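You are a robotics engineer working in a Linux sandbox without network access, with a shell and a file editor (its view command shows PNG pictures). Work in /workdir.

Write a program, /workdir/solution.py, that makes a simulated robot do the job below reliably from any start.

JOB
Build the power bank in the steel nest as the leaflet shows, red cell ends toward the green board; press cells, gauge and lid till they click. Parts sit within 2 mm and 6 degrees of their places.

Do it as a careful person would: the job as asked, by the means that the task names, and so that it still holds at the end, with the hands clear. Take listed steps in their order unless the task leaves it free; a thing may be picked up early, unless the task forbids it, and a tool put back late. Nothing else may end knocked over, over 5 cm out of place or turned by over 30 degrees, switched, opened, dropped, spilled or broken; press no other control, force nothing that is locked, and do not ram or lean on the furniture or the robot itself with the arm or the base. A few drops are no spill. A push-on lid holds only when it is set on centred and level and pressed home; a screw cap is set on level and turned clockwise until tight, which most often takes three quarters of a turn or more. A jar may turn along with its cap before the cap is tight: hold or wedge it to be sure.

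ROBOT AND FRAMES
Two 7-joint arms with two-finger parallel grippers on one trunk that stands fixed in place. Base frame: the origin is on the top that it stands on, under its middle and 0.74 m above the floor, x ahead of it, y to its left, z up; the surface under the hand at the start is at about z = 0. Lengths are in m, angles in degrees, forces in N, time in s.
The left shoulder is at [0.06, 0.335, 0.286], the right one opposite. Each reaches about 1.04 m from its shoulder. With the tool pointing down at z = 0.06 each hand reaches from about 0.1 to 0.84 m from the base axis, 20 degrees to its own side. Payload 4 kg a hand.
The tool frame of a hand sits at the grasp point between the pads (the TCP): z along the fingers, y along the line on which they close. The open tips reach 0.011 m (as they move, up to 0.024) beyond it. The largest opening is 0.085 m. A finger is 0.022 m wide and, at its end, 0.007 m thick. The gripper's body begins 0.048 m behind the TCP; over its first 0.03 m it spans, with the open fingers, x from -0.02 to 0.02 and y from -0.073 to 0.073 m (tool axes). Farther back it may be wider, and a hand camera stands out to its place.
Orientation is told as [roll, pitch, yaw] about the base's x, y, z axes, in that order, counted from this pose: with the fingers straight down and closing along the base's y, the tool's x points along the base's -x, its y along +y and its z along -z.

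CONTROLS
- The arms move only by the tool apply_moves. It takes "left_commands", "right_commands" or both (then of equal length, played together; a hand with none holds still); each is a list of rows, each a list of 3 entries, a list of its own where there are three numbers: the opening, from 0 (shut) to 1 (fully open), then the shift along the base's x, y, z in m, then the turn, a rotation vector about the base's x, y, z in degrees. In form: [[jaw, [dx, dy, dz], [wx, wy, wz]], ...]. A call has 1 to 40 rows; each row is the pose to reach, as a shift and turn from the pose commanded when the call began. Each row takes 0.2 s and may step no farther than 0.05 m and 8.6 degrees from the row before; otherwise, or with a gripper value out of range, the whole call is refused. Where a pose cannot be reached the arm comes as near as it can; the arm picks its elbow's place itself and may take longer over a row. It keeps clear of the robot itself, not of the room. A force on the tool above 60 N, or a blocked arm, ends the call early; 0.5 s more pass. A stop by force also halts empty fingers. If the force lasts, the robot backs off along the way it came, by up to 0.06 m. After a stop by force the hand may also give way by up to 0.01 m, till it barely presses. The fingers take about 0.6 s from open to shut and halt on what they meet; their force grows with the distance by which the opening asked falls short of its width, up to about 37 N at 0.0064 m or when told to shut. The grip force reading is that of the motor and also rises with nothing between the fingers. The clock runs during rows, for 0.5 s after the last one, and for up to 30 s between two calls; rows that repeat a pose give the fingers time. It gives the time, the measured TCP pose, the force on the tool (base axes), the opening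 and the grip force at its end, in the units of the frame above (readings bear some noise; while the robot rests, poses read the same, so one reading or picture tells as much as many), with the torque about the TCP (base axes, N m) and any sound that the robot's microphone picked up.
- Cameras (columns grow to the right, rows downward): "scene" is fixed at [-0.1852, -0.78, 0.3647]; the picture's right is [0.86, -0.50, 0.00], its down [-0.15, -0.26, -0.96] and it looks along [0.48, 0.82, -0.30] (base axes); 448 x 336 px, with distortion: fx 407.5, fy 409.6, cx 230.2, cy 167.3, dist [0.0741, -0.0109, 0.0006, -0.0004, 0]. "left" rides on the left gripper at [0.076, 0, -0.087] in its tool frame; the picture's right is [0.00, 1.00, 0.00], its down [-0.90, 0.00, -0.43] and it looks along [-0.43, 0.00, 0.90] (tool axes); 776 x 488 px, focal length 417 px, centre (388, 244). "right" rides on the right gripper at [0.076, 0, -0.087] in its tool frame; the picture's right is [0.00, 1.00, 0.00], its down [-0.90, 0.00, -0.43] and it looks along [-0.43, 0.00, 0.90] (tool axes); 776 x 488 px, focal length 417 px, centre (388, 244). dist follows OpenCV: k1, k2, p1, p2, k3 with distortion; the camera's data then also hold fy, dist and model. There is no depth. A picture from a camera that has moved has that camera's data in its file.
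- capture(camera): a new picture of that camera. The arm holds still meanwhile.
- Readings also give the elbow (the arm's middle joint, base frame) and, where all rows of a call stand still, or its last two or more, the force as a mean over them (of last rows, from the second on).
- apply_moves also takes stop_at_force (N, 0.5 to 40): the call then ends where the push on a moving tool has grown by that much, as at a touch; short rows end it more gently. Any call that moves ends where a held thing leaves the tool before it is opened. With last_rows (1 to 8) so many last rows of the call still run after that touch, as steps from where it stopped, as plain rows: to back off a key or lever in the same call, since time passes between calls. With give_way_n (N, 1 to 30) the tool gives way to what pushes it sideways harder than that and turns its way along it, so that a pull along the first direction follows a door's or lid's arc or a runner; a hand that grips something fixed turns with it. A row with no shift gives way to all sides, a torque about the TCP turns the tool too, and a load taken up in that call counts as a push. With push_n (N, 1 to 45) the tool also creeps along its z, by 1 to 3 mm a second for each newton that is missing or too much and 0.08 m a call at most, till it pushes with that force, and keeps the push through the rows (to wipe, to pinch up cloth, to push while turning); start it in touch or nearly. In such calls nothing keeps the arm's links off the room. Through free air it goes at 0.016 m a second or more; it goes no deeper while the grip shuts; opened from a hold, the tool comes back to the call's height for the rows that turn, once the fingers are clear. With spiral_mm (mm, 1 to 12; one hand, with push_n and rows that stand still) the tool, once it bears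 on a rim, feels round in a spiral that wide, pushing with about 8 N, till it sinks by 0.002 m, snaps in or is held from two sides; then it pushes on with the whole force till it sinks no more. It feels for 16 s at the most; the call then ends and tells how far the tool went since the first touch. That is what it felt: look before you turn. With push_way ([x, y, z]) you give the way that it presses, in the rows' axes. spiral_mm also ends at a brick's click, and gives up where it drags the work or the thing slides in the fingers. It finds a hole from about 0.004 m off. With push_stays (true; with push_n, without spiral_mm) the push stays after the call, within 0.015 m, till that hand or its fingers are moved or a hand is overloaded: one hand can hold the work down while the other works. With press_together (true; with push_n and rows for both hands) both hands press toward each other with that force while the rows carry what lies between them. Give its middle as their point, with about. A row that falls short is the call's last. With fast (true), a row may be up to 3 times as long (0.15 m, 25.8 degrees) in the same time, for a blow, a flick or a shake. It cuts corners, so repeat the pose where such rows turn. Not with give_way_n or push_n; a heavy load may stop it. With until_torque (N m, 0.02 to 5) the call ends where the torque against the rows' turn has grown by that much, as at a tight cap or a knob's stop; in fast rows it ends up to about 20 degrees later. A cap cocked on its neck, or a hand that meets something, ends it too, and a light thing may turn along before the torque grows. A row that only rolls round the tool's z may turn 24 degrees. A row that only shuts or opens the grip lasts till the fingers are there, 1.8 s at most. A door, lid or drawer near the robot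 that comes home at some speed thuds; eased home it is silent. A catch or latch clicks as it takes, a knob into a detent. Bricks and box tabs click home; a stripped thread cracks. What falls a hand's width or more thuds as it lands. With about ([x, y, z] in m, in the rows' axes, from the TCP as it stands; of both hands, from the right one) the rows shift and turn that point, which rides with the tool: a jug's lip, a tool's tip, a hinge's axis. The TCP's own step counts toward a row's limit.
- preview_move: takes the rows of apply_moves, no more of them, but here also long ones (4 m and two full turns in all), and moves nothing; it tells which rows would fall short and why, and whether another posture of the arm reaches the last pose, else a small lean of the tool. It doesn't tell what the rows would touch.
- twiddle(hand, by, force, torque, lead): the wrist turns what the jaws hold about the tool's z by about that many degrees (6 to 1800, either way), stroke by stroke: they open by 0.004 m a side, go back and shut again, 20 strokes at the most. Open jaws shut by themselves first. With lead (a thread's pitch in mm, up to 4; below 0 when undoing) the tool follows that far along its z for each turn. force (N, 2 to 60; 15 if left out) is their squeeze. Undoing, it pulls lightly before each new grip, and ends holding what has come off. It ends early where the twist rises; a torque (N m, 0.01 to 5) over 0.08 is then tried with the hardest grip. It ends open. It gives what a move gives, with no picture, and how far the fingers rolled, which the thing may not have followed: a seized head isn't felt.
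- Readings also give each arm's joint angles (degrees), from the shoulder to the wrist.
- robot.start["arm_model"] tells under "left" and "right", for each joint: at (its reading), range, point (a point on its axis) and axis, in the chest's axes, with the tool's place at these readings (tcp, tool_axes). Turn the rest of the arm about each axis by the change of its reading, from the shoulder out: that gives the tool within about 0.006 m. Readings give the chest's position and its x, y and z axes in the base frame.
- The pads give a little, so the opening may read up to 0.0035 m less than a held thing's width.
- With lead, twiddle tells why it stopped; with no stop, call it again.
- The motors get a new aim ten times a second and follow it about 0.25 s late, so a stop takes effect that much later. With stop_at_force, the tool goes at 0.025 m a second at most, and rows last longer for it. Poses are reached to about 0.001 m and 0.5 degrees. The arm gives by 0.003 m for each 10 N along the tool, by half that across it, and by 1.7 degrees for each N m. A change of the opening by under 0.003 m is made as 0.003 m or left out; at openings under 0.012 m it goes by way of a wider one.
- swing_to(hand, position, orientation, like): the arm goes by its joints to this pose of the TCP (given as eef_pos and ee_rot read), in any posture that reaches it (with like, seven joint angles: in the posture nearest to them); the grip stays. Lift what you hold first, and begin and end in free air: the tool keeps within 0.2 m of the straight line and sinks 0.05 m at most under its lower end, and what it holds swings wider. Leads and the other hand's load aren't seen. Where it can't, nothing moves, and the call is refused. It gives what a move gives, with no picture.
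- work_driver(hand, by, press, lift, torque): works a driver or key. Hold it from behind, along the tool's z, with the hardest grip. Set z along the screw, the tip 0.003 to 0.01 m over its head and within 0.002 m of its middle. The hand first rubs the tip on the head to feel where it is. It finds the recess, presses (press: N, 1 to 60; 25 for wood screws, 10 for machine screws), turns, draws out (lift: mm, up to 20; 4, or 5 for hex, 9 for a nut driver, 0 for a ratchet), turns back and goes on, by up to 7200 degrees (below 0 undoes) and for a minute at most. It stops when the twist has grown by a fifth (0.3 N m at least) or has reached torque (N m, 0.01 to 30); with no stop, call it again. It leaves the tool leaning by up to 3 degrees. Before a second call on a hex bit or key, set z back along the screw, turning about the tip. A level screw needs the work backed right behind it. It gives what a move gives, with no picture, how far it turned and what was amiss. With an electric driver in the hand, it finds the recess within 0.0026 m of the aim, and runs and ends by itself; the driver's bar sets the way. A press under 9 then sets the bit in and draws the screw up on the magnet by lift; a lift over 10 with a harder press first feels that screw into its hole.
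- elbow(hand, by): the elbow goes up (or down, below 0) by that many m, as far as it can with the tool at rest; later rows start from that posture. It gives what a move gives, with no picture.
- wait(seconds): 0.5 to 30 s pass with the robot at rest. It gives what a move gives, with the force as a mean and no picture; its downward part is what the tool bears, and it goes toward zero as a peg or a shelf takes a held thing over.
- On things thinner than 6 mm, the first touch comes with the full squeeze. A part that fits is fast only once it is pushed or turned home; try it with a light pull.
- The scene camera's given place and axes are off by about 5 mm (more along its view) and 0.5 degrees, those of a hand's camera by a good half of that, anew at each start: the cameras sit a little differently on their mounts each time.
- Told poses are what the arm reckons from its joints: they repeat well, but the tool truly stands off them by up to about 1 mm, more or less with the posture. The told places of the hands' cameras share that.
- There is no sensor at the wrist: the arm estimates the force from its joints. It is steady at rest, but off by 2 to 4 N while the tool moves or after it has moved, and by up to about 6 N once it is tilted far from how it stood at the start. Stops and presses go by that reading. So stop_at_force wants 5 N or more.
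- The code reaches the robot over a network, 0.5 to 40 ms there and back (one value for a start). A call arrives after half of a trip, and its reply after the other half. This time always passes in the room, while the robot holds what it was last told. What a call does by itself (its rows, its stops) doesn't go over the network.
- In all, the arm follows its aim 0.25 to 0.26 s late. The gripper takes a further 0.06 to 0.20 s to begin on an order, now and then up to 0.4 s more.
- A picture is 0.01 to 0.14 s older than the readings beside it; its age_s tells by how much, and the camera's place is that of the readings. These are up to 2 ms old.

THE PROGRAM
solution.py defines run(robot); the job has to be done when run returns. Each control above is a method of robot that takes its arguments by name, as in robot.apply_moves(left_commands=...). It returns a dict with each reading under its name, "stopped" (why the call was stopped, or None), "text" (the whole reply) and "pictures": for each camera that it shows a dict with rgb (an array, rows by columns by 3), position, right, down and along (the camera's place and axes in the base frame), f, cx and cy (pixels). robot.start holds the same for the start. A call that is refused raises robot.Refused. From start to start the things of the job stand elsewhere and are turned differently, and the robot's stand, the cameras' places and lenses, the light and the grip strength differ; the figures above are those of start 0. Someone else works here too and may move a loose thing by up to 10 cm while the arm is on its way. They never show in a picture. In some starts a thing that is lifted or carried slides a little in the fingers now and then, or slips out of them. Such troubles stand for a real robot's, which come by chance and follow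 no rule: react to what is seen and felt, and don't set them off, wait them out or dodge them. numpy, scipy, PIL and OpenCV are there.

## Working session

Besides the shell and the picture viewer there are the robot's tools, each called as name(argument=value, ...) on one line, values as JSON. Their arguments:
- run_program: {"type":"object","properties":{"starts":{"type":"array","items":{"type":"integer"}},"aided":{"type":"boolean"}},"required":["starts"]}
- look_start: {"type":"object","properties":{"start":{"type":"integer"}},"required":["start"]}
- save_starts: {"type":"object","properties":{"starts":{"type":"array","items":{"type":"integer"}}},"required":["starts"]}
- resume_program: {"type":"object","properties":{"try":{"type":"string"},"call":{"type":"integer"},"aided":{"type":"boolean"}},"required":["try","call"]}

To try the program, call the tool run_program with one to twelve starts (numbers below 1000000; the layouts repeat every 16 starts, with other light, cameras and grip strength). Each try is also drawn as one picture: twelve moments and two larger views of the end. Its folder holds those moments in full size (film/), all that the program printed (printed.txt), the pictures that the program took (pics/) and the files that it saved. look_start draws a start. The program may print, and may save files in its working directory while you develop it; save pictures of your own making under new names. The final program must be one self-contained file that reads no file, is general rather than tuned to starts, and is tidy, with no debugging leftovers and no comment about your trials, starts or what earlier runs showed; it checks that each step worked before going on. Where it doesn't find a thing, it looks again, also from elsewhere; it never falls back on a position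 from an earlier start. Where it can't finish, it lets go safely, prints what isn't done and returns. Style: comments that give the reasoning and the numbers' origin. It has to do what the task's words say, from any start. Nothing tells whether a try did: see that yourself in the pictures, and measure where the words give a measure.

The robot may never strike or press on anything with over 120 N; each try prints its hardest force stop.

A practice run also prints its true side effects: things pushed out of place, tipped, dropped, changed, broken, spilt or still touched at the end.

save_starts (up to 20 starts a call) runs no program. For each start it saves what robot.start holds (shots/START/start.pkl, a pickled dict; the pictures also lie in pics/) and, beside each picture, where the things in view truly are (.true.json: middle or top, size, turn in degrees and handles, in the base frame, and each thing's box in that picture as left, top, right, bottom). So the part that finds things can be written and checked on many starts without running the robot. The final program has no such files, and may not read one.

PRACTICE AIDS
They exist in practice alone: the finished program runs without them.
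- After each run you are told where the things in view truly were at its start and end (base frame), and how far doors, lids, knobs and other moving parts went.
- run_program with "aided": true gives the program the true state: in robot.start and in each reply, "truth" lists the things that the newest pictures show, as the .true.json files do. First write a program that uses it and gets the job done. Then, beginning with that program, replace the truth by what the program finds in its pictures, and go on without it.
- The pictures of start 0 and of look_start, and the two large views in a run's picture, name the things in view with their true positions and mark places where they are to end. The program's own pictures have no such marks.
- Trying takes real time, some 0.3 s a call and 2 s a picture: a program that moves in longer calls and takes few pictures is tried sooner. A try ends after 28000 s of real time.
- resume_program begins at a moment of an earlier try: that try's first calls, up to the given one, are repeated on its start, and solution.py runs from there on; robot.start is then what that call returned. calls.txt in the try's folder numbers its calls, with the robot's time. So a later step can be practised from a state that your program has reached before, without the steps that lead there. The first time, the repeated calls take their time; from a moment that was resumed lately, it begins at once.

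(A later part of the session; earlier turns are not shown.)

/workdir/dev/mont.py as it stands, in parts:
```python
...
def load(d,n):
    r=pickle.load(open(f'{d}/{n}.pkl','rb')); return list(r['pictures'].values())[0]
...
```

View /workdir/pics/m.png

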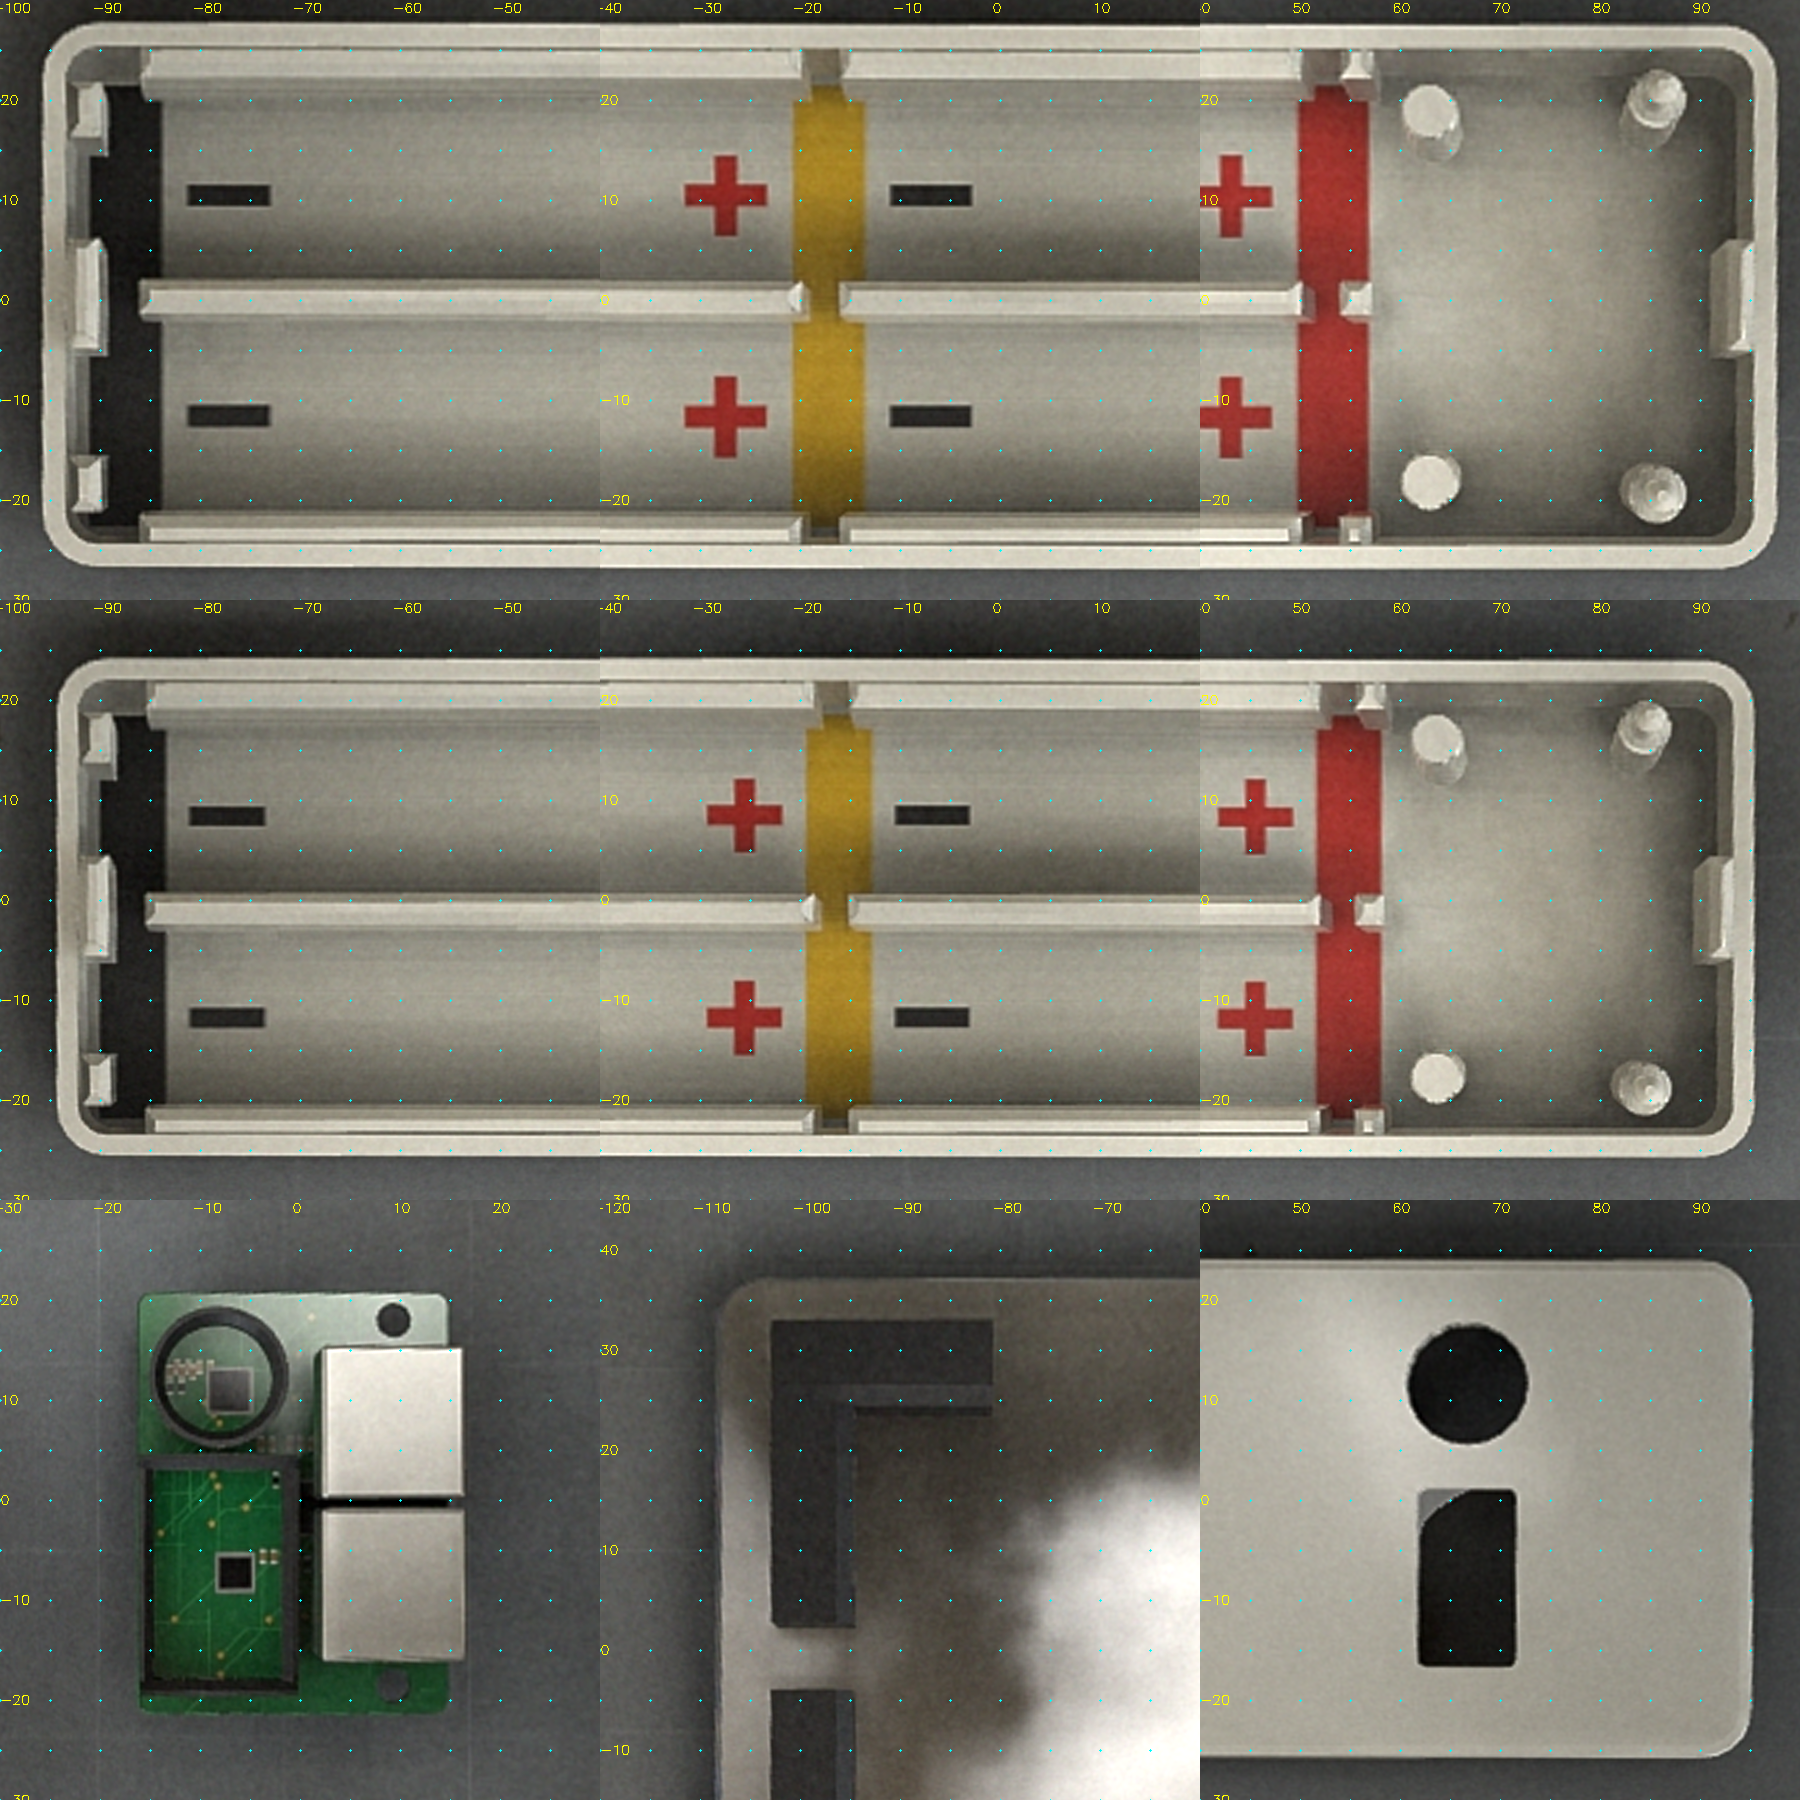

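```bash
mkdir -p /workdir/src; cd /workdir; cat > src/10_geometry.py <<'EOF'
import itertools

import cv2
import numpy as np
from scipy.ndimage import gaussian_filter1d, maximum_filter1d
from scipy.spatial import ConvexHull
from scipy.spatial.transform import Rotation

# ------------------------------------------------------------------ geometry
# Lengths are in mm and angles in degrees; a pose is a 4 x 4 matrix.

X, Y, Z = np.eye(3)


def pose(at=(0, 0, 0), axes=None):
    T = np.eye(4)
    T[:3, 3] = at
    if axes is not None:
        T[:3, :3] = axes
    return T


def turn(vector):
    """The pose that turns about the origin by a rotation vector."""
    return pose(axes=cv2.Rodrigues(np.radians(np.asarray(vector, float)))[0])


def turn_of(T):
    return Rotation.from_matrix(T[:3, :3]).as_rotvec(degrees=True)


def inv(T):
    return pose(-T[:3, :3].T @ T[:3, 3], T[:3, :3].T)


def apply(T, points):
    return np.asarray(points, float) @ T[:3, :3].T + T[:3, 3]


def nudged(T, change):
    """T shifted by change[:3] and turned about its own origin by change[3:], in its parent's axes."""
    return pose(T[:3, 3] + change[:3], turn(change[3:])[:3, :3] @ T[:3, :3])


def change_between(A, B):
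    """The change for which nudged(A, change) is B."""
    return np.r_[B[:3, 3] - A[:3, 3], turn_of(B @ inv(A))]


def shifted(T, by):
    return pose(by) @ T


def norm(v):
    return np.linalg.norm(v, axis=-1)


def unit(v):
    return v / np.maximum(norm(v), 1e-9)[..., None]


def heading(v):
    return np.degrees(np.arctan2(v[1], v[0]))


def angle_between(a, b):
    return np.degrees(np.arccos(np.clip(unit(a) @ unit(b), -1, 1)))


def rounded(half_x, half_y, radius=0.0, at=(0, 0), pieces=4):
    """The outline of a rectangle with round corners; a circle where all three sizes agree."""
    points = []
    for k, (sx, sy) in enumerate([(1, 1), (-1, 1), (-1, -1), (1, -1)]):
        for a in np.radians(90 * k + np.linspace(0, 90, pieces + 1 if radius else 1)):
            points.append([at[0] + sx * (half_x - radius) + radius * np.cos(a),
                           at[1] + sy * (half_y - radius) + radius * np.sin(a)])
    return np.array(points)


def circle(radius, at=(0, 0), corners=24):
    a = np.arange(corners) * 2 * np.pi / corners
    return np.c_[np.cos(a), np.sin(a)] * radius + at


def loft(*layers):
    """The corners of a convex solid from its (outline, height) layers."""
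    return np.vstack([np.c_[outline, np.full(len(outline), z)] for outline, z in layers])


def prism(outline, low, high):
    return loft((outline, low), (outline, high))


def box(xs, ys, zs):
    return np.array(list(itertools.product(xs, ys, zs)), float)


def wall(outer, inner, low, high):
    """A ring between two outlines, cut into convex pieces."""
    return [prism(np.array([outer[k - 1], outer[k], inner[k], inner[k - 1]]), low, high)
            for k in range(len(outer))]


class Model:
    """A thing as a union of coloured convex solids, with sample points along their edges."""

    def __init__(self, solids, step=1.0):
        """solids: (corners, colour name) or (corners, colour name, False) if its edges aren't to be matched."""
        self.solids = [np.asarray(s[0], float) for s in solids]
        self.colours = np.array([COLOURS[s[1]] for s in solids], float)
        planes, self.first, samples = [], [], []
        for index, (corners, solid) in enumerate(zip(self.solids, solids)):
            hull = ConvexHull(corners)
            self.first.append(sum(len(p) for p in planes))
            planes.append(hull.equations[np.unique(hull.equations.round(4) + 0.0, axis=0, return_index=True)[1]])
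            if len(solid) == 2:
                samples += self._samples(index, corners, hull, step)
        self.planes = np.vstack(planes).astype(np.float32)
        self.owner = np.repeat(np.arange(len(solids)), [len(p) for p in planes])
        everything = np.vstack(self.solids)
        self.corners = everything[ConvexHull(everything).vertices]
        self.low, self.high = everything.min(0), everything.max(0)
        if samples:
            columns = [np.array(c) for c in zip(*samples)]
            # The two rims of a paint-thin solid coincide: one of them is enough.
            keep = np.unique((columns[0] * 4 + 0.37).round(), axis=0, return_index=True)[1]
            self.points, self.tangents, self.faces, self.spans, self.source = [c[keep] for c in columns]

    @staticmethod
    def _samples(index, corners, hull, step):
        found = []
        for f, neighbours in enumerate(hull.neighbors):
            for k, g in enumerate(neighbours):
                faces = hull.equations[[f, g], :3]
                i, j = np.delete(hull.simplices[f], k)
                length = norm(corners[j] - corners[i])
                if g > f and faces[0] @ faces[1] < 0.9999 and length > 0.4:
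                    count = max(1, round(length / step))
                    for s in (np.arange(count) + 0.5) / count:
                        found.append((corners[i] * (1 - s) + corners[j] * s, (corners[j] - corners[i]) / length,
                                      faces, length / count, (index, i, j, s)))
        return found

    def cast(self, origin, rays):
        """Where rays from one point first meet the thing: the distance in ray lengths and the face."""
        depth, face = np.full(len(rays), np.inf), np.zeros(len(rays), int)
        with np.errstate(divide="ignore", invalid="ignore"):
            a, b = (self.low - 0.1 - origin) / rays, (self.high + 0.1 - origin) / rays
            near = np.flatnonzero(np.minimum(a, b).max(1) < np.maximum(a, b).min(1))
            slope = rays[near].astype(np.float32) @ self.planes[:, :3].T
            t = -(self.planes[:, :3] @ origin + self.planes[:, 3]).astype(np.float32) / slope
        if len(near):
            enter = np.where(slope < 0, t, -np.inf)
            inside = np.maximum.reduceat(enter, self.first, axis=1)
            outside = np.minimum.reduceat(np.where(slope < 0, np.inf, t), self.first, axis=1)
            inside[~(inside < outside) | (outside < 0)] = np.inf
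            solid = inside.argmin(1)
            depth[near] = inside.min(1)
            face[near] = ((enter == inside.min(1)[:, None]) & (self.owner == solid[:, None])).argmax(1)
        return depth, face

    def depth_inside(self, points):
        """How deep each point lies in the thing; below 0, at least that far outside."""
        result = -np.maximum(self.low - points, points - self.high).max(1)
        near = np.flatnonzero(result > -12)
        if len(near):
            height = points[near].astype(np.float32) @ self.planes[:, :3].T + self.planes[:, 3]
            result[near] = -np.maximum.reduceat(height, self.first, axis=1).min(1)
        return result
EOF
cat > src/30_fit.py <<'EOF'


# ------------------------------------------------------- fitting a model to pictures

def project(view, points):
    """Pixels of points given in the camera's frame."""
    return view.centre + view.focal * points[..., :2] / np.maximum(points[..., 2:], 1.0)


def look_along(view, scene, pixels):
    """What the models of a scene, as (model, pose in the camera's frame), show at these pixels."""
    rays = np.c_[(pixels - view.centre) / view.focal, np.ones(len(pixels))]
    depth = np.full(len(rays), np.inf)
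    colour = np.tile(np.array(COLOURS["ground"], float), (len(rays), 1))
    normal = np.zeros((len(rays), 3))
    for model, T in scene:
        d, face = model.cast(inv(T)[:3, 3], rays @ T[:3, :3])
        nearer = d < depth
        depth[nearer] = d[nearer]
        colour[nearer] = model.colours[model.owner[face[nearer]]]
        normal[nearer] = model.planes[face[nearer], :3] @ T[:3, :3].T
    return depth, colour, normal


class Edges:
    """The edges that a model should show in one picture, and the steps of colour found across them."""

    GRAIN = 0.5  # px between readings across an edge

    def __init__(self, view, model, T, others, reach):
        """T and the poses of the others, which may hide it, are in the camera's frame; reach is in px."""
        self.view, self.reach = view, reach
        points = apply(T, model.points)
        facing = np.einsum("nkj,nj->nk", model.faces @ T[:3, :3].T, points) < 0
        sharp = np.einsum("nj,nj->n", model.faces[:, 0], model.faces[:, 1]) < 0.85
        pixels = project(view, points)
        along = project(view, points + 0.1 * model.tangents @ T[:3, :3].T) - pixels
        length = norm(along) * 10 * model.spans
        across = unit(along[:, ::-1] * [1, -1])
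        within = ((pixels > 3) & (pixels < np.array(view.rgb.shape[1::-1]) - 4)).all(1) & (points[:, 2] > 20)
        index = np.flatnonzero(within & (length > 0.3) & np.where(sharp, facing.any(1), facing.sum(1) == 1))

        # Rays just beside an edge tell whether it shows and which colours meet there; rays farther
        # out tell whether those colours are wide enough to be seen.
        probes = pixels[index] + np.array([-0.12, 0.12, -1.4, 1.4])[:, None, None] * across[index]
        depth, colour, normal = [a.reshape(4, len(index), -1) for a in
                                 look_along(view, [(model, T)] + others, probes.reshape(-1, 2))]
        shows = np.abs(depth[:2, :, 0].min(0) - points[index, 2]) < 0.5
        shows &= (colour[:2] == colour[2:]).all((0, 2)) & (colour[:2].min((0, 2)) > 0)
        expected = np.log(np.maximum(colour[1], 1) / np.maximum(colour[0], 1))
        hue = expected - expected.mean(1, keepdims=True)
        by_hue = norm(hue) > 0.3
        by_light = ~by_hue & (np.abs(expected.mean(1)) > 0.4)
        crease = ~by_hue & ~by_light & (np.einsum("nj,nj->n", normal[0], normal[1]) < 0.8)
        crease &= (np.einsum("knj,knj->kn", normal[:2], normal[2:]) > 0.9 * norm(normal[:2])).all(0)
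        keep = shows & (by_hue | by_light | crease)
        index, hue, by_hue, crease, expected = index[keep], hue[keep], by_hue[keep], crease[keep], expected[keep]
        self.index, self.points, self.pixels, self.across = index, model.points[index], pixels[index], across[index]
        self.crease = crease
        # Between two faces of one colour the light decides whether there is a step at all.
        self.weight = np.minimum(length[index], 6) * np.where(crease, 0.25, 1.0)
        self.offsets = np.arange(-reach - 2, reach + 2.01, self.GRAIN)
        self.quality = self.place = np.zeros((len(index), len(self.offsets)))
        if len(index):
            self._find_steps(np.where(by_hue[:, None], hue, expected.mean(1, keepdims=True)), by_hue)

    def _find_steps(self, expected, by_hue):
        """Rates each step along the normals. Shading leaves hue alone, so hue is preferred to brightness."""
        line = self.pixels[:, None] + self.offsets[:, None] * self.across[:, None]
        along = self.across[:, None, ::-1] * [1, -1]
        profile = sum(cv2.remap(self.view.rgb, (line + s * along).astype(np.float32), None, cv2.INTER_LINEAR,
                                borderMode=cv2.BORDER_REPLICATE) for s in (-1, 0, 1)) / 3
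        expected = np.where(self.crease[:, None], 0.25, expected)
        way = unit(expected)[:, None]
        slope = (gaussian_filter1d(profile, 1.4, axis=1, order=1, mode="nearest") * way).sum(2)
        logs = np.log(gaussian_filter1d(profile, 1.0, axis=1, mode="nearest") + 6)
        step = np.zeros_like(logs)
        step[:, 3:-3] = logs[:, 6:] - logs[:, :-6]
        size = (step * way).sum(2)
        slope[self.crease], size[self.crease] = np.abs(slope[self.crease]), np.abs(size[self.crease])
        stray = norm(step - step.mean(2, keepdims=True)) * ~by_hue[:, None]
        quality = np.clip((size - stray - 0.06) / (0.35 * norm(expected))[:, None], 0, 1)
        before, after = np.roll(slope, 1, 1), np.roll(slope, -1, 1)
        peak = (slope > before) & (slope >= after) & (slope > 0.45 * maximum_filter1d(slope, 9, axis=1))
        self.quality = quality * peak
        bend = np.minimum(before - 2 * slope + after, -1e-6)
        self.place = self.offsets + self.GRAIN * np.clip(0.5 * (before - after) / bend, -0.5, 0.5)

    def moved(self, T):
        """How far each edge point goes along its normal when the model takes the pose T."""
        return ((project(self.view, apply(T, self.points)) - self.pixels) * self.across).sum(1)

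    def match(self, moved, width):
        """The best step for each point: the distance to it and how well it fits."""
        gap = self.place - moved[:, None]
        fit = self.quality * np.exp(-0.5 * (gap / width) ** 2)
        best = (np.arange(len(fit)), fit.argmax(1))
        return gap[best], fit[best]

    def scores(self, moved, width):
        """The summed fit for many trial poses at once; moved has a row for each."""
        spread = np.exp(-0.5 * ((self.offsets[:, None] - self.offsets) / width) ** 2)
        table = np.pad(np.minimum(self.quality @ spread, 1) * self.weight[:, None], ((0, 0), (1, 1)))
        column = np.clip(np.rint((moved - self.offsets[0]) / self.GRAIN).astype(int) + 1, 0, table.shape[1] - 1)
        return table[np.arange(len(table)), column].sum(1)


class Fit:
    """Fits the unknowns x so that models' edges fall on the steps in pictures.

    layout(x) lists (view, model, pose in the camera's frame, others there that may hide it).
    spread is each unknown's standard deviation round 0. The result holds x, its uncertainty,
    the share of the expected edges that were found and their length in px.
    """

    EDGE_NOISE = 1.6  # px; that large because the errors of neighbouring edge points go together

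    def __init__(self, layout, spread, reaches=(10, 4, 3), search=0):
        self.layout, self.spread = layout, np.asarray(spread, float)
        self.x = np.zeros(len(spread))
        for number, reach in enumerate(reaches):
            self.edges = [Edges(*entry, reach) for entry in layout(self.x)]
            if search and number == 0:
                self._search(search, max(1.0, reach / 8))
            start = max(1.5, reach / 6) if search and number == 0 else reach / 2
            for width in np.geomspace(start, 0.8, 4):
                self._step(width)
        fits = [e.match(m, 0.8)[1] for e, m in zip(self.edges, self._moved(self.x))]
        self.found = np.array([f @ e.weight for f, e in zip(fits, self.edges)])
        self.wanted = np.array([e.weight.sum() for e in self.edges])
        self.length = self.found.sum()
        self.share = self.length / (self.wanted.sum() + 10)

    def _moved(self, x):
        return [e.moved(entry[2]) for e, entry in zip(self.edges, self.layout(x))]

    def _slopes(self):
        here = self._moved(self.x)
        there = [self._moved(self.x + 0.01 * d) for d in np.eye(len(self.x))]
        return here, [np.stack([(t[k] - h) / 0.01 for t in there], 1) for k, h in enumerate(here)]

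    def _search(self, trials, width):
        """Tries poses all over the spread, since descent alone ends at the nearest step of any kind."""
        here, slopes = self._slopes()
        chance = np.random.default_rng(0)
        best = np.zeros((1, len(self.x)))
        for scale in (1.0, 0.4, 0.15):
            tried = np.vstack([best, best[chance.integers(len(best), size=trials)]
                               + chance.normal(size=(trials, len(self.x))) * self.spread * scale])
            score = sum(e.scores(h + tried @ s.T, width) for e, h, s in zip(self.edges, here, slopes))
            score = score * np.exp(-0.01 * ((tried / self.spread) ** 2).sum(1))
            best = tried[np.argsort(-score)[:8]]
        self.x = self.x + best[0]

    def _step(self, width):
        here, slopes = self._slopes()
        change = np.zeros(len(self.x))
        for _ in range(2):
            matrix, pull = np.diag(self.spread ** -2), -(self.x + change) / self.spread ** 2
            for edges, h, slope in zip(self.edges, here, slopes):
                gap, fit = edges.match(h + slope @ change, width)
                weighted = slope.T * (fit * edges.weight / self.EDGE_NOISE ** 2)
                matrix, pull = matrix + weighted @ slope, pull + weighted @ gap
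            change += np.linalg.solve(matrix, pull)
        self.x = self.x + change
        self.doubt = np.sqrt(np.diag(np.linalg.inv(matrix)))
EOF
cat > dev/pm.py <<'EOF'
# parametric models for measuring
exec(open('/workdir/src/10_geometry.py').read()); exec(open('/workdir/src/30_fit.py').read())
COLOURS=dict(ground=(100,100,98),steel=(125,120,112),white=(190,188,176),black=(35,35,35),red=(165,40,35),yellow=(185,145,28),orange=(210,105,30),blue=(42,95,165),green=(35,95,45),metal=(170,166,156),bar=(150,172,188),pad=(85,85,85),hand=(0,0,0),tin=(100,100,100))
def rib(x0,x1,y0,y1,lo,hi,c): return np.vstack([box((x0,x1),(y0,y1),(lo,hi-c)),box((x0+c,x1-c),(y0+c,y1-c),(hi,))])
D={}
D['shell']=dict(hx=95,hy=25,r=5,w=2,h=14,fl=2,s0=-88,s1=-17.3,s2=53.4,sw=3.5,lane=11,m0=-77,m1=-6.5,p0=-27.5,p1=43.2,ml=4,mw=1,gap=1.7,rw=1.5,rh=12,rc=1,sv=20.5,px0=63.5,px1=84.5,py=18,pr=2.5,ph=12,pinr=1.4,pinh=15.5,tab=90,tabh=16,tabw=5,k0=56.9)
def shell(p):
    S=[(v,'white') for v in wall(rounded(p.hx,p.hy,p.r),rounded(p.hx-p.w,p.hy-p.w,p.r-p.w),0,p.h)]
    S.append((prism(rounded(p.hx-1,p.hy-1,p.r),0.1,p.fl),'white',False))
    z=(p.fl-.02,p.fl+.02)
    for s,c in ((p.s0,'black'),(p.s1,'yellow'),(p.s2,'red')): S.append((box((s-p.sw,s+p.sw),(-23,23),z),c))
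    for v in (-p.lane,p.lane):
        for m in (p.m0,p.m1): S.append((box((m-p.ml,m+p.ml),(v-p.mw,v+p.mw),z),'black'))
        for m in (p.p0,p.p1): S+=[(box((m-p.ml,m+p.ml),(v-p.mw,v+p.mw),z),'red'),(box((m-p.mw,m+p.mw),(v-p.ml,v+p.ml),z),'red')]
    for a,b in ((p.s0+p.gap,p.s1-p.gap),(p.s1+p.gap,p.s2-p.gap),(p.s2+p.gap,p.k0+.6)):
        for y0,y1 in ((-p.rw,p.rw),(p.sv,23.5),(-23.5,-p.sv)): S.append((rib(a,b,y0,y1,p.fl,p.rh,p.rc),'white'))
    for v in (-p.py,p.py):
        for u in (p.px0,p.px1): S.append((prism(circle(p.pr,(u,v),12),p.fl,p.ph),'white'))
        S.append((loft((circle(p.pinr,(p.px1,v),12),p.ph),(circle(p.pinr,(p.px1,v),12),p.pinh-1),(circle(.5,(p.px1,v),12),p.pinh)),'white'))
    for s in (-1,1): S.append((rib(*sorted((s*p.tab,s*93)),-p.tabw,p.tabw,p.fl,p.tabh,.8),'white'))
    return S
D['nest']=dict(hx=110,hy=40,r=5,t=8,h=13,ix=95.5,ox=103.5,iy=25.5,oy=33.5,x0=81.5,y0=3,c=2,cz=2)
def nest(p):
    S=[(prism(rounded(p.hx,p.hy,p.r),0,p.t),'steel')]
    for s in itertools.product((-1,1),repeat=2):
        a=np.vstack([box((p.ix,p.ox),(p.y0,p.iy),(p.t,p.h-p.cz)),box((p.ix+p.c,p.ox),(p.y0,p.iy),(p.h,))])
        b=np.vstack([box((p.x0,p.ox),(p.iy,p.oy),(p.t,p.h-p.cz)),box((p.x0,p.ox),(p.iy+p.c,p.oy),(p.h,))])
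        S+=[(a*[*s,1],'black'),(b*[*s,1],'black')]
    return S
D['lid']=dict(hx=95,hy=25,r=5,h=12,c=0.5,bx=66.5,by=12,br=6,gx=66.5,gy=-7.5,ga=5,gb=9)
def lid(p):
    z=(p.h-.02,p.h+.02)
    return [(loft((rounded(p.hx,p.hy,p.r),0),(rounded(p.hx,p.hy,p.r),p.h)),'white'),(prism(circle(p.br,(p.bx,p.by)),*z),'black'),(prism(rounded(p.ga,p.gb,0,(p.gx,p.gy)),*z),'black')]
D['pcb']=dict(hx=15.5,hy=21,t=1.6,u0=2,u1=15.5,v0=.5,v1=15,uh=8,bx=-8.3,by=12.3,ro=6.6,ri=5.4,rh=4,gx=-8.3,gy=-7.3,ia=6.4,ib=10.4,oa=7.6,ob=11.6,gh=4,kx=9.5,ky=18.2,kr=1.7)
def pcb(p):
    S=[(prism(rounded(p.hx,p.hy,1.5,pieces=2),0,p.t),'green')]
    for s in (-1,1):
        S.append((box((p.u0,p.u1),(s*p.v0,s*p.v1),(p.t,p.uh)),'metal'))
        S.append((prism(circle(p.kr,(p.kx,s*p.ky),12),p.t-.02,p.t+.02),'tin'))
    S+=[(v,'black') for v in wall(circle(p.ro,(p.bx,p.by),16),circle(p.ri,(p.bx,p.by),16),p.t,p.rh)]
    S+=[(v,'black') for v in wall(rounded(p.oa,p.ob,0,(p.gx,p.gy)),rounded(p.ia,p.ib,0,(p.gx,p.gy)),p.t,p.gh)]
    return S
D['gauge']=dict(hx=6,hy=10,h=8,a=3.7,b=1.3,d=4)
def gauge(p):
    return [(prism(rounded(p.hx,p.hy,.8,pieces=1),0,p.h),'black')]+[(box((-p.a,p.a),(k*p.d-p.b,k*p.d+p.b),(p.h-.02,p.h+.02)),'bar') for k in (-1.5,-.5,.5,1.5)]
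D['button']=dict(r=5,h=12,c=1,cz=1)
def button(p): return [(loft((circle(p.r),0),(circle(p.r),p.h-p.cz),(circle(p.r-p.c),p.h)),'orange')]
D['plate']=dict(t=1.3,hy=22.5,h=17,lane=11,a=4,z0=4,z1=13,b=2.3,c=2)
def plate(p,col='red'):
    S=[(box((-p.t,p.t),(-p.hy,p.hy),(0,p.h)),col)]
    for v in (-p.lane,p.lane): S.append((np.vstack([box((-p.t,p.t),(v-p.a,v+p.a),(p.z0,p.z1)),box((-p.b,p.b),(v-p.a,v+p.a),(p.z0+p.c,p.z1-p.c))]),'tin'))
    return S
D['cell']=dict(r=9.2,hx=32.5,red=22.5,c=.6)
def cell(p):
    return [(loft((circle(p.r-p.c,corners=32),-p.hx),(circle(p.r,corners=32),p.c-p.hx),(circle(p.r,corners=32),p.red))[:,[2,0,1]]+[0,0,p.r],'blue'),(loft((circle(p.r,corners=32),p.red),(circle(p.r,corners=32),p.hx-p.c),(circle(p.r-p.c,corners=32),p.hx))[:,[2,0,1]]+[0,0,p.r],'red')]
D['finger']=dict(hx=11,L=37.5,t0=1.3,t1=7.5,a=7.5,b=5,a2=10,b2=2,y=0,z=0)
def finger(p):
    o=np.array([[s*x,z] for s in (-1,1) for x,z in ((p.hx,-p.L),(p.hx,-p.b),(p.a2,-p.b2),(p.a,0))])
    return [(prism(o,0,p.t0)[:,[0,2,1]]+[0,p.y,p.z],'black'),(prism(o,p.t0,p.t1)[:,[0,2,1]]+[0,p.y,p.z],'pad'),
      (np.vstack([box((-7.5,7.5),(p.t1,13),(-7,)),box((-8,8),(p.t1,17),(-30,))]),'hand',False),
      (np.vstack([box((-19,19),(4,24),(-39,-60)),box((-19,19),(10,20),(-34,)),box((-10,10),(40,),(-50,-60))]),'hand',False)]
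class NS:
    def __init__(s,d): s.__dict__.update(d)
def draw(view,edges,T,scale=4,pad=12,gain=1.3):
    px=project(view,apply(T,edges.points)); 
    if not len(px): return None
    lo=np.maximum(px.min(0)-pad,0).astype(int); hi=(px.max(0)+pad).astype(int)
    scale=min(scale,900/(hi-lo).max())
    im=cv2.resize(np.clip(view.rgb[lo[1]:hi[1],lo[0]:hi[0]]*gain,0,255).astype(np.uint8),None,fx=scale,fy=scale,interpolation=cv2.INTER_CUBIC)
    g,f=edges.match(edges.moved(T),0.8)
    for q,ff in zip((px-lo+.5)*scale-.5,f): cv2.circle(im,tuple(np.rint(q).astype(int)),1,(0,255,0) if ff>.4 else (255,0,255),-1)
    return im
def tile(ims,w,h,c,name='m'):
    out=[]
    for i in ims:
        if i is None: continue
        s=min(w/i.shape[1],h/i.shape[0],1.5); i=cv2.resize(i,None,fx=s,fy=s,interpolation=cv2.INTER_AREA)[:h,:w]
        o=np.zeros((h,w,3),np.uint8); o[:i.shape[0],:i.shape[1]]=i; out.append(o)
    while len(out)%c: out.append(out[0]*0)
    cv2.imwrite(f'/workdir/pics/{name}.png',np.vstack([np.hstack(out[i:i+c]) for i in range(0,len(out),c)])[...,::-1])
EOF
cat > dev/measure.py <<'EOF'
exec(open('/workdir/dev/pm.py').read())
import pickle,sys
P=pickle.load(open('/workdir/dev/ba.pkl','rb'))
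V={}
for n,p in P.items():
    V[n]=NS(dict(rgb=p['rgb'].astype(np.float32),centre=np.array([387.5,243.5]),focal=416.7,T=pose(p['position']*1e3,np.stack([p['right'],p['down'],p['along']],1))))
hand=Model([(np.array([[(u-387.5)/416.7*z,(v-243.5)/416.7*z,z] for u,v in poly for z in (20,21)]),'hand',False) for poly in ([[0,488],[0,420],[170,310],[245,310],[245,380],[170,488]],[[776,488],[776,420],[600,310],[520,310],[520,380],[590,488]])])
def measure(build,dims,T0,names,fixed=(),step=1.,others=(),show=None,vs=0.15,sd=0.7,pose_sd=(1,1,.3,.05,.05,1)):
    dims=dict(dims); keys=[k for k in dims if k not in fixed]; d0=np.array([dims[k] for k in keys],float)
    nv=len(names); x=np.zeros(6+len(keys)+6*nv); spread=np.r_[pose_sd,[sd]*len(keys),np.tile([vs]*3+[.03]*3,nv)]
    def solids(x): return build(NS({**dims,**dict(zip(keys,d0+x[6:6+len(keys)]))}))
    def Tc(x,i): return inv(nudged(V[names[i]].T,x[6+len(keys)+6*i:][:6]))@nudged(T0,x[:6])
    for it,(reach,w) in enumerate(((6,3),(5,2),(4,1.4),(3,1),(3,.8),(3,.7),(3,.7))):
        M=Model(solids(x),step); E=[Edges(V[n],M,Tc(x,i),[(hand,np.eye(4))]+[(m,inv(V[n].T)@T) for m,T in others],reach) for i,n in enumerate(names)]
        src=M.source; off=np.r_[0,np.cumsum([len(s) for s in M.solids])]; ia=(off[src[:,0].astype(int)]+src[:,1]).astype(int); ib=(off[src[:,0].astype(int)]+src[:,2]).astype(int)
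        def moved(x):
            A=np.vstack([s[0] for s in solids(x)]); pts=A[ia]*(1-src[:,3:])+A[ib]*src[:,3:]
            return [((project(e.view,apply(Tc(x,i),pts[e.index]))-e.pixels)*e.across).sum(1) for i,e in enumerate(E)]
        h=moved(x); J=np.stack([(np.concatenate(moved(x+.01*d))-np.concatenate(h))/.01 for d in np.eye(len(x))],1)
        cut=np.cumsum([len(a) for a in h])[:-1]; dx=np.zeros(len(x))
        for _ in range(4):
            m=[e.match(a+j@dx,w) for e,a,j in zip(E,h,np.split(J,cut))]
            g=np.concatenate([a[0] for a in m]); W=np.concatenate([a[1]*np.minimum(e.weight,3)*np.where(e.crease,3,1) for a,e in zip(m,E)])/1.5**2
            H=(J.T*W)@J+np.diag(spread**-2.); dx+=np.linalg.solve(H,(J.T*W)@g-(x+dx)/spread**2)
        x+=dx
    s=np.sqrt(np.diag(np.linalg.inv(H)))
    print('pose',np.round(nudged(T0,x[:6])[:3,3],2),np.round(turn_of(nudged(T0,x[:6])),2),'rms',np.sqrt((W*g*g).sum()/W.sum()).round(2))
    print(' '.join(f'{k}={v:.2f}({e:.2f})' for k,v,e in zip(keys,d0+x[6:],s[6:])))
    M=Model(solids(x),step)
    return M,nudged(T0,x[:6]),[draw(V[n],Edges(V[n],M,Tc(x,i),[(hand,np.eye(4))],3),Tc(x,i)) for i,n in enumerate(names) if n in (show or names)]
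def at(x,y,z,yaw): return pose((x,y,z))@turn((0,0,yaw))
if __name__=='__main__':
    ims=[]
    ims+=measure(shell,D['shell'],at(411,-64,8,-90),['shell0','shell1','shell2','shell3','shell4']+[f'sh{a}_{b}' for a in 'ABC' for b in 'vbc'],show=['shA_c','shC_v'])[2]
    ims+=measure(nest,D['nest'],at(305,-64,8,-90),['nest0','nest1','nest2','nestB_v','nestB_a','nestB_b','nestB_c','shell0','pcb2','lid0','lid_c'],show=['nestB_c','nest0'])[2]
    ims+=measure(lid,D['lid'],at(208,-64,8,-90),['lid0','lid1','lid_v','lid_b','lid_a','pcb0','pcb1','pcb2','nest0'],show=['lid0'])[2]
    ims+=measure(pcb,D['pcb'],at(258,-229,16,0),['pcb0','pcb1','pcb2','pcb_v','pcb_b','pcb_a','nest1','gauge_v'],step=.6,show=['pcb_b'])[2]
    ims+=measure(gauge,D['gauge'],at(288,-299,16,-90),['pcb1','pcb2','pcb_v','gauge_v','gauge_b','pcb_b'],step=.6,show=['gauge_b'])[2]
    ims+=measure(button,D['button'],at(249,-292,8,0),['pcb0','pcb1','pcb2','pcb_v','gauge_v','gauge_b','pcb_b'],step=.6,show=['gauge_b'])[2]
    ims+=measure(plate,D['plate'],at(208,-239,8,-175),['pcb0','pcb1','pcb2','pcb_v','gauge_v','pcb_b','lid_b','lid_v'],step=.6,show=['pcb2','lid_b'])[2]
    ims+=measure(lambda p:plate(p,'yellow'),D['plate'],at(392,76,8,-42),['shell0','shell2','shell3','shC_v','shC_c','nest2','nestB_v','nestB_c'],step=.6,show=['shell2'])[2]
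    ims+=measure(cell,D['cell'],at(349,131,8,90),['over','nest2','nestB_v','shell2','shell3','shC_v','nestB_c','nestB_a'],step=.6,show=['nest2'])[2]
    tile(ims,500,450,4)
EOF
time python3 dev/measure.py
```

```text
pose [410.33 -64.48  10.45] [-0.000e+00  6.000e-02 -9.004e+01] rms 0.19Traceback (most recent call last):
  File "/workdir/dev/measure.py", line 34, in <module>
    ims+=measure(shell,D['shell'],at(411,-64,8,-90),['shell0','shell1','shell2','shell3','shell4']+[f'sh{a}_{b}' for a in 'ABC' for b in 'vbc'],show=['shA_c','shC_v'])[2]
         ~~~~~~~^^^^^^^^^^^^^^^^^^^^^^^^^^^^^^^^^^^^^^^^^^^^^^^^^^^^^^^^^^^^^^^^^^^^^^^^^^^^^^^^^^^^^^^^^^^^^^^^^^^^^^^^^^^^^^^^^^^^^^^^^^^^^^^^^^^^^^^^^^^^^^^^^^^^^^^
  File "/workdir/dev/measure.py", line 28, in measure
    print(' '.join(f'{k}={v:.2f}({e:.2f})' for k,v,e in zip(keys,d0+x[6:],s[6:])))
                                                                 ~~^~~~~~
ValueError: operands could not be broadcast together with shapes (33,) (117,) 

real	0m13.579s
user	0m21.760s
sys	0m1.425s
```

View /workdir/pics/m.png

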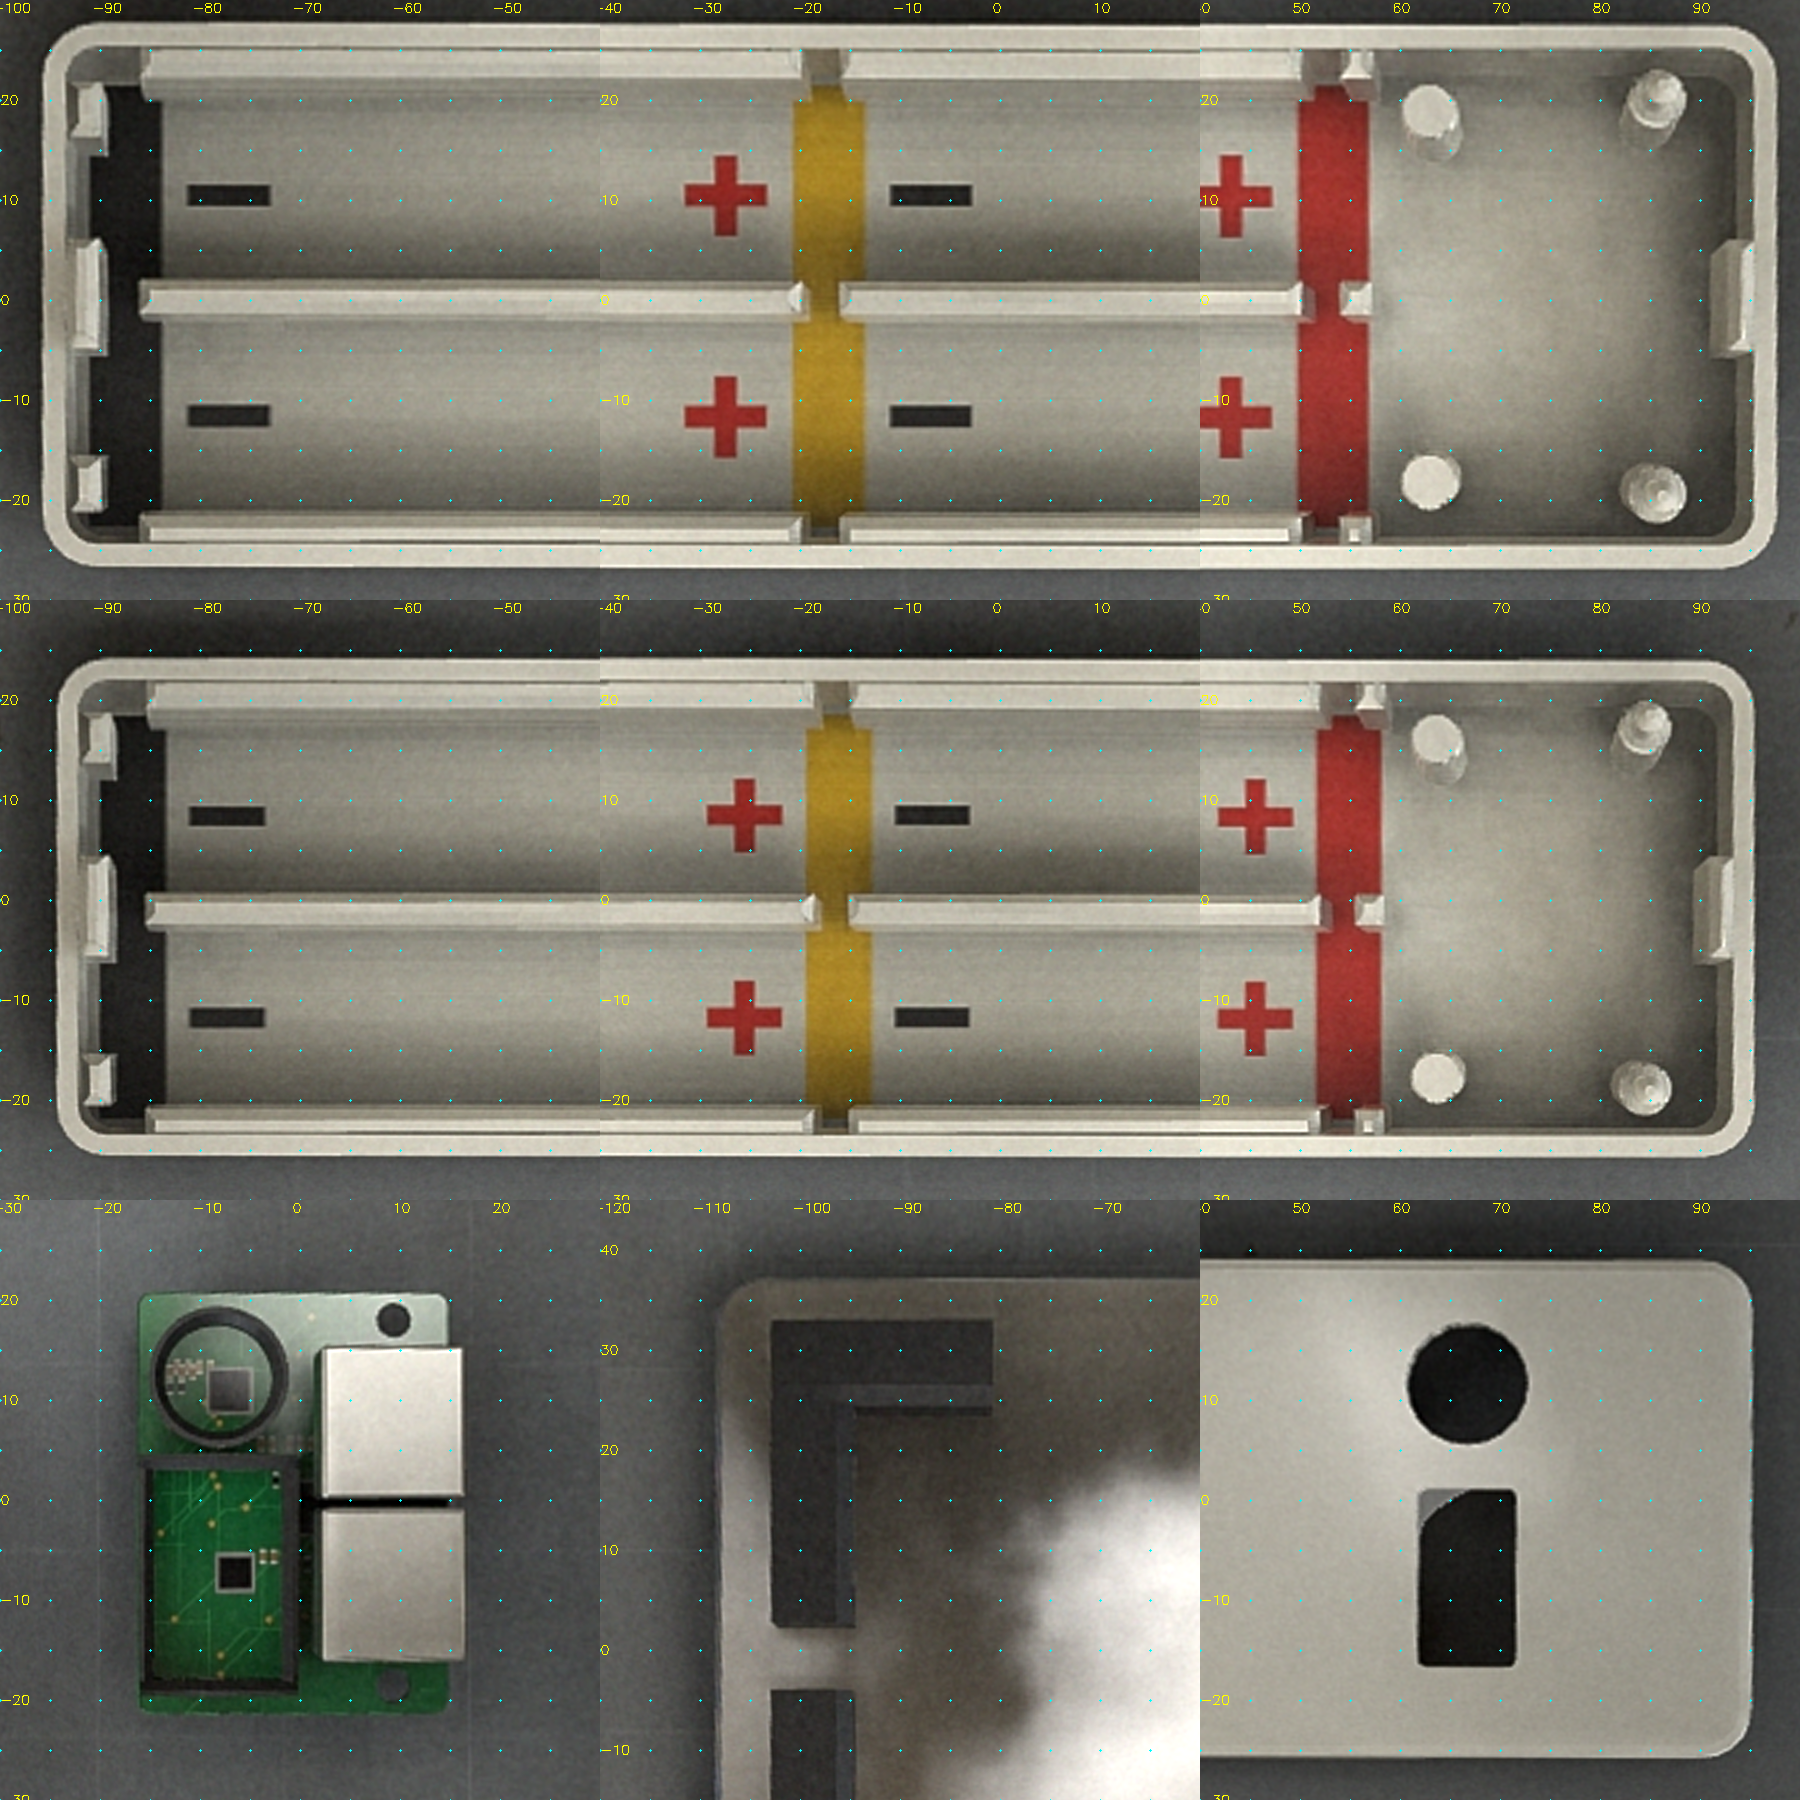

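```bash
cd /workdir; sed -i 's/d0+x\[6:\],s\[6:\]/d0+x[6:6+len(keys)],s[6:]/' dev/measure.py; export OMP_NUM_THREADS=1; time python3 dev/measure.py
```

```text
pose [410.33 -64.48  10.45] [-0.000e+00  6.000e-02 -9.004e+01] rms 0.19
hx=94.77(0.03) hy=24.99(0.01) r=4.99(0.04) w=2.12(0.01) h=9.86(0.05) fl=0.50(0.05) s0=-87.70(0.03) s1=-17.52(0.02) s2=52.64(0.02) sw=3.54(0.01) lane=10.97(0.01) m0=-77.48(0.06) m1=-7.38(0.05) p0=-27.75(0.03) p1=42.50(0.03) ml=4.03(0.02) mw=1.07(0.01) gap=1.77(0.01) rw=1.54(0.00) rh=9.57(0.05) rc=1.02(0.01) sv=20.39(0.01) px0=62.88(0.04) px1=83.69(0.04) py=17.02(0.02) pr=2.66(0.02) ph=10.07(0.07) pinr=1.74(0.03) pinh=15.38(0.10) tab=89.59(0.03) tabh=11.89(0.06) tabw=5.01(0.02) k0=56.78(0.04)
pose [304.39 -64.56   8.22] [ 5.000e-02  2.000e-02 -9.003e+01] rms 0.2
hx=110.29(0.05) hy=40.39(0.03) r=5.08(0.24) t=8.62(0.26) h=13.60(0.26) ix=95.40(0.04) ox=103.41(0.05) iy=25.35(0.02) oy=33.36(0.03) x0=81.38(0.04) y0=3.35(0.02) c=1.48(0.01) cz=1.58(0.03)
pose [207.27 -64.42   8.32] [ 3.000e-02  2.000e-02 -9.006e+01] rms 0.22
hx=94.68(0.07) hy=24.78(0.02) r=4.62(0.09) h=12.26(0.06) c=0.50(0.70) bx=66.39(0.07) by=12.32(0.04) br=5.91(0.02) gx=66.40(0.07) gy=-7.01(0.06) ga=4.68(0.03) gb=8.72(0.06)
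pose [ 257.23 -229.43   16.88] [ 0.04  0.05 -0.01] rms 0.34
hx=15.42(0.03) hy=20.93(0.02) t=1.54(0.05) u0=1.99(0.04) u1=15.29(0.03) v0=0.55(0.02) v1=14.83(0.02) uh=7.84(0.06) bx=-7.49(0.03) by=12.33(0.02) ro=6.89(0.02) ri=5.54(0.02) rh=4.42(0.06) gx=-7.52(0.03) gy=-6.95(0.02) ia=6.36(0.02) ib=10.35(0.02) oa=7.89(0.02) ob=11.83(0.03) gh=3.04(0.06) kx=9.97(0.05) ky=18.24(0.05) kr=1.71(0.03)
pose [ 287.3  -299.46   16.68] [-1.000e-02  0.000e+00 -9.018e+01] rms 0.28
hx=5.94(0.02) hy=9.98(0.03) h=7.04(0.07) a=3.35(0.05) b=1.13(0.03) d=4.02(0.02)
pose [ 248.14 -292.51    9.01] [-0.01  0.    0.05] rms 0.17
r=5.05(0.02) h=10.79(0.12) c=1.00(0.03) cz=1.03(0.10)Traceback (most recent call last):
  File "/workdir/dev/measure.py", line 40, in <module>
    ims+=measure(plate,D['plate'],at(208,-239,8,-175),['pcb0','pcb1','pcb2','pcb_v','gauge_v','pcb_b','lid_b','lid_v'],step=.6,show=['pcb2','lid_b'])[2]
         ~~~~~~~^^^^^^^^^^^^^^^^^^^^^^^^^^^^^^^^^^^^^^^^^^^^^^^^^^^^^^^^^^^^^^^^^^^^^^^^^^^^^^^^^^^^^^^^^^^^^^^^^^^^^^^^^^^^^^^^^^^^^^^^^^^^^^^^^^^^^
  File "/workdir/dev/measure.py", line 14, in measure
    M=Model(solids(x),step); E=[Edges(V[n],M,Tc(x,i),[(hand,np.eye(4))]+[(m,inv(V[n].T)@T) for m,T in others],reach) for i,n in enumerate(names)]
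                                ~~~~~^^^^^^^^^^^^^^^^^^^^^^^^^^^^^^^^^^^^^^^^^^^^^^^^^^^^^^^^^^^^^^^^^^^^^^^^^^^^^^^
  File "<string>", line 46, in __init__
ValueError: cannot reshape array of size 0 into shape (4,0,newaxis)

real	0m19.324s
user	0m18.081s
sys	0m1.216s
```

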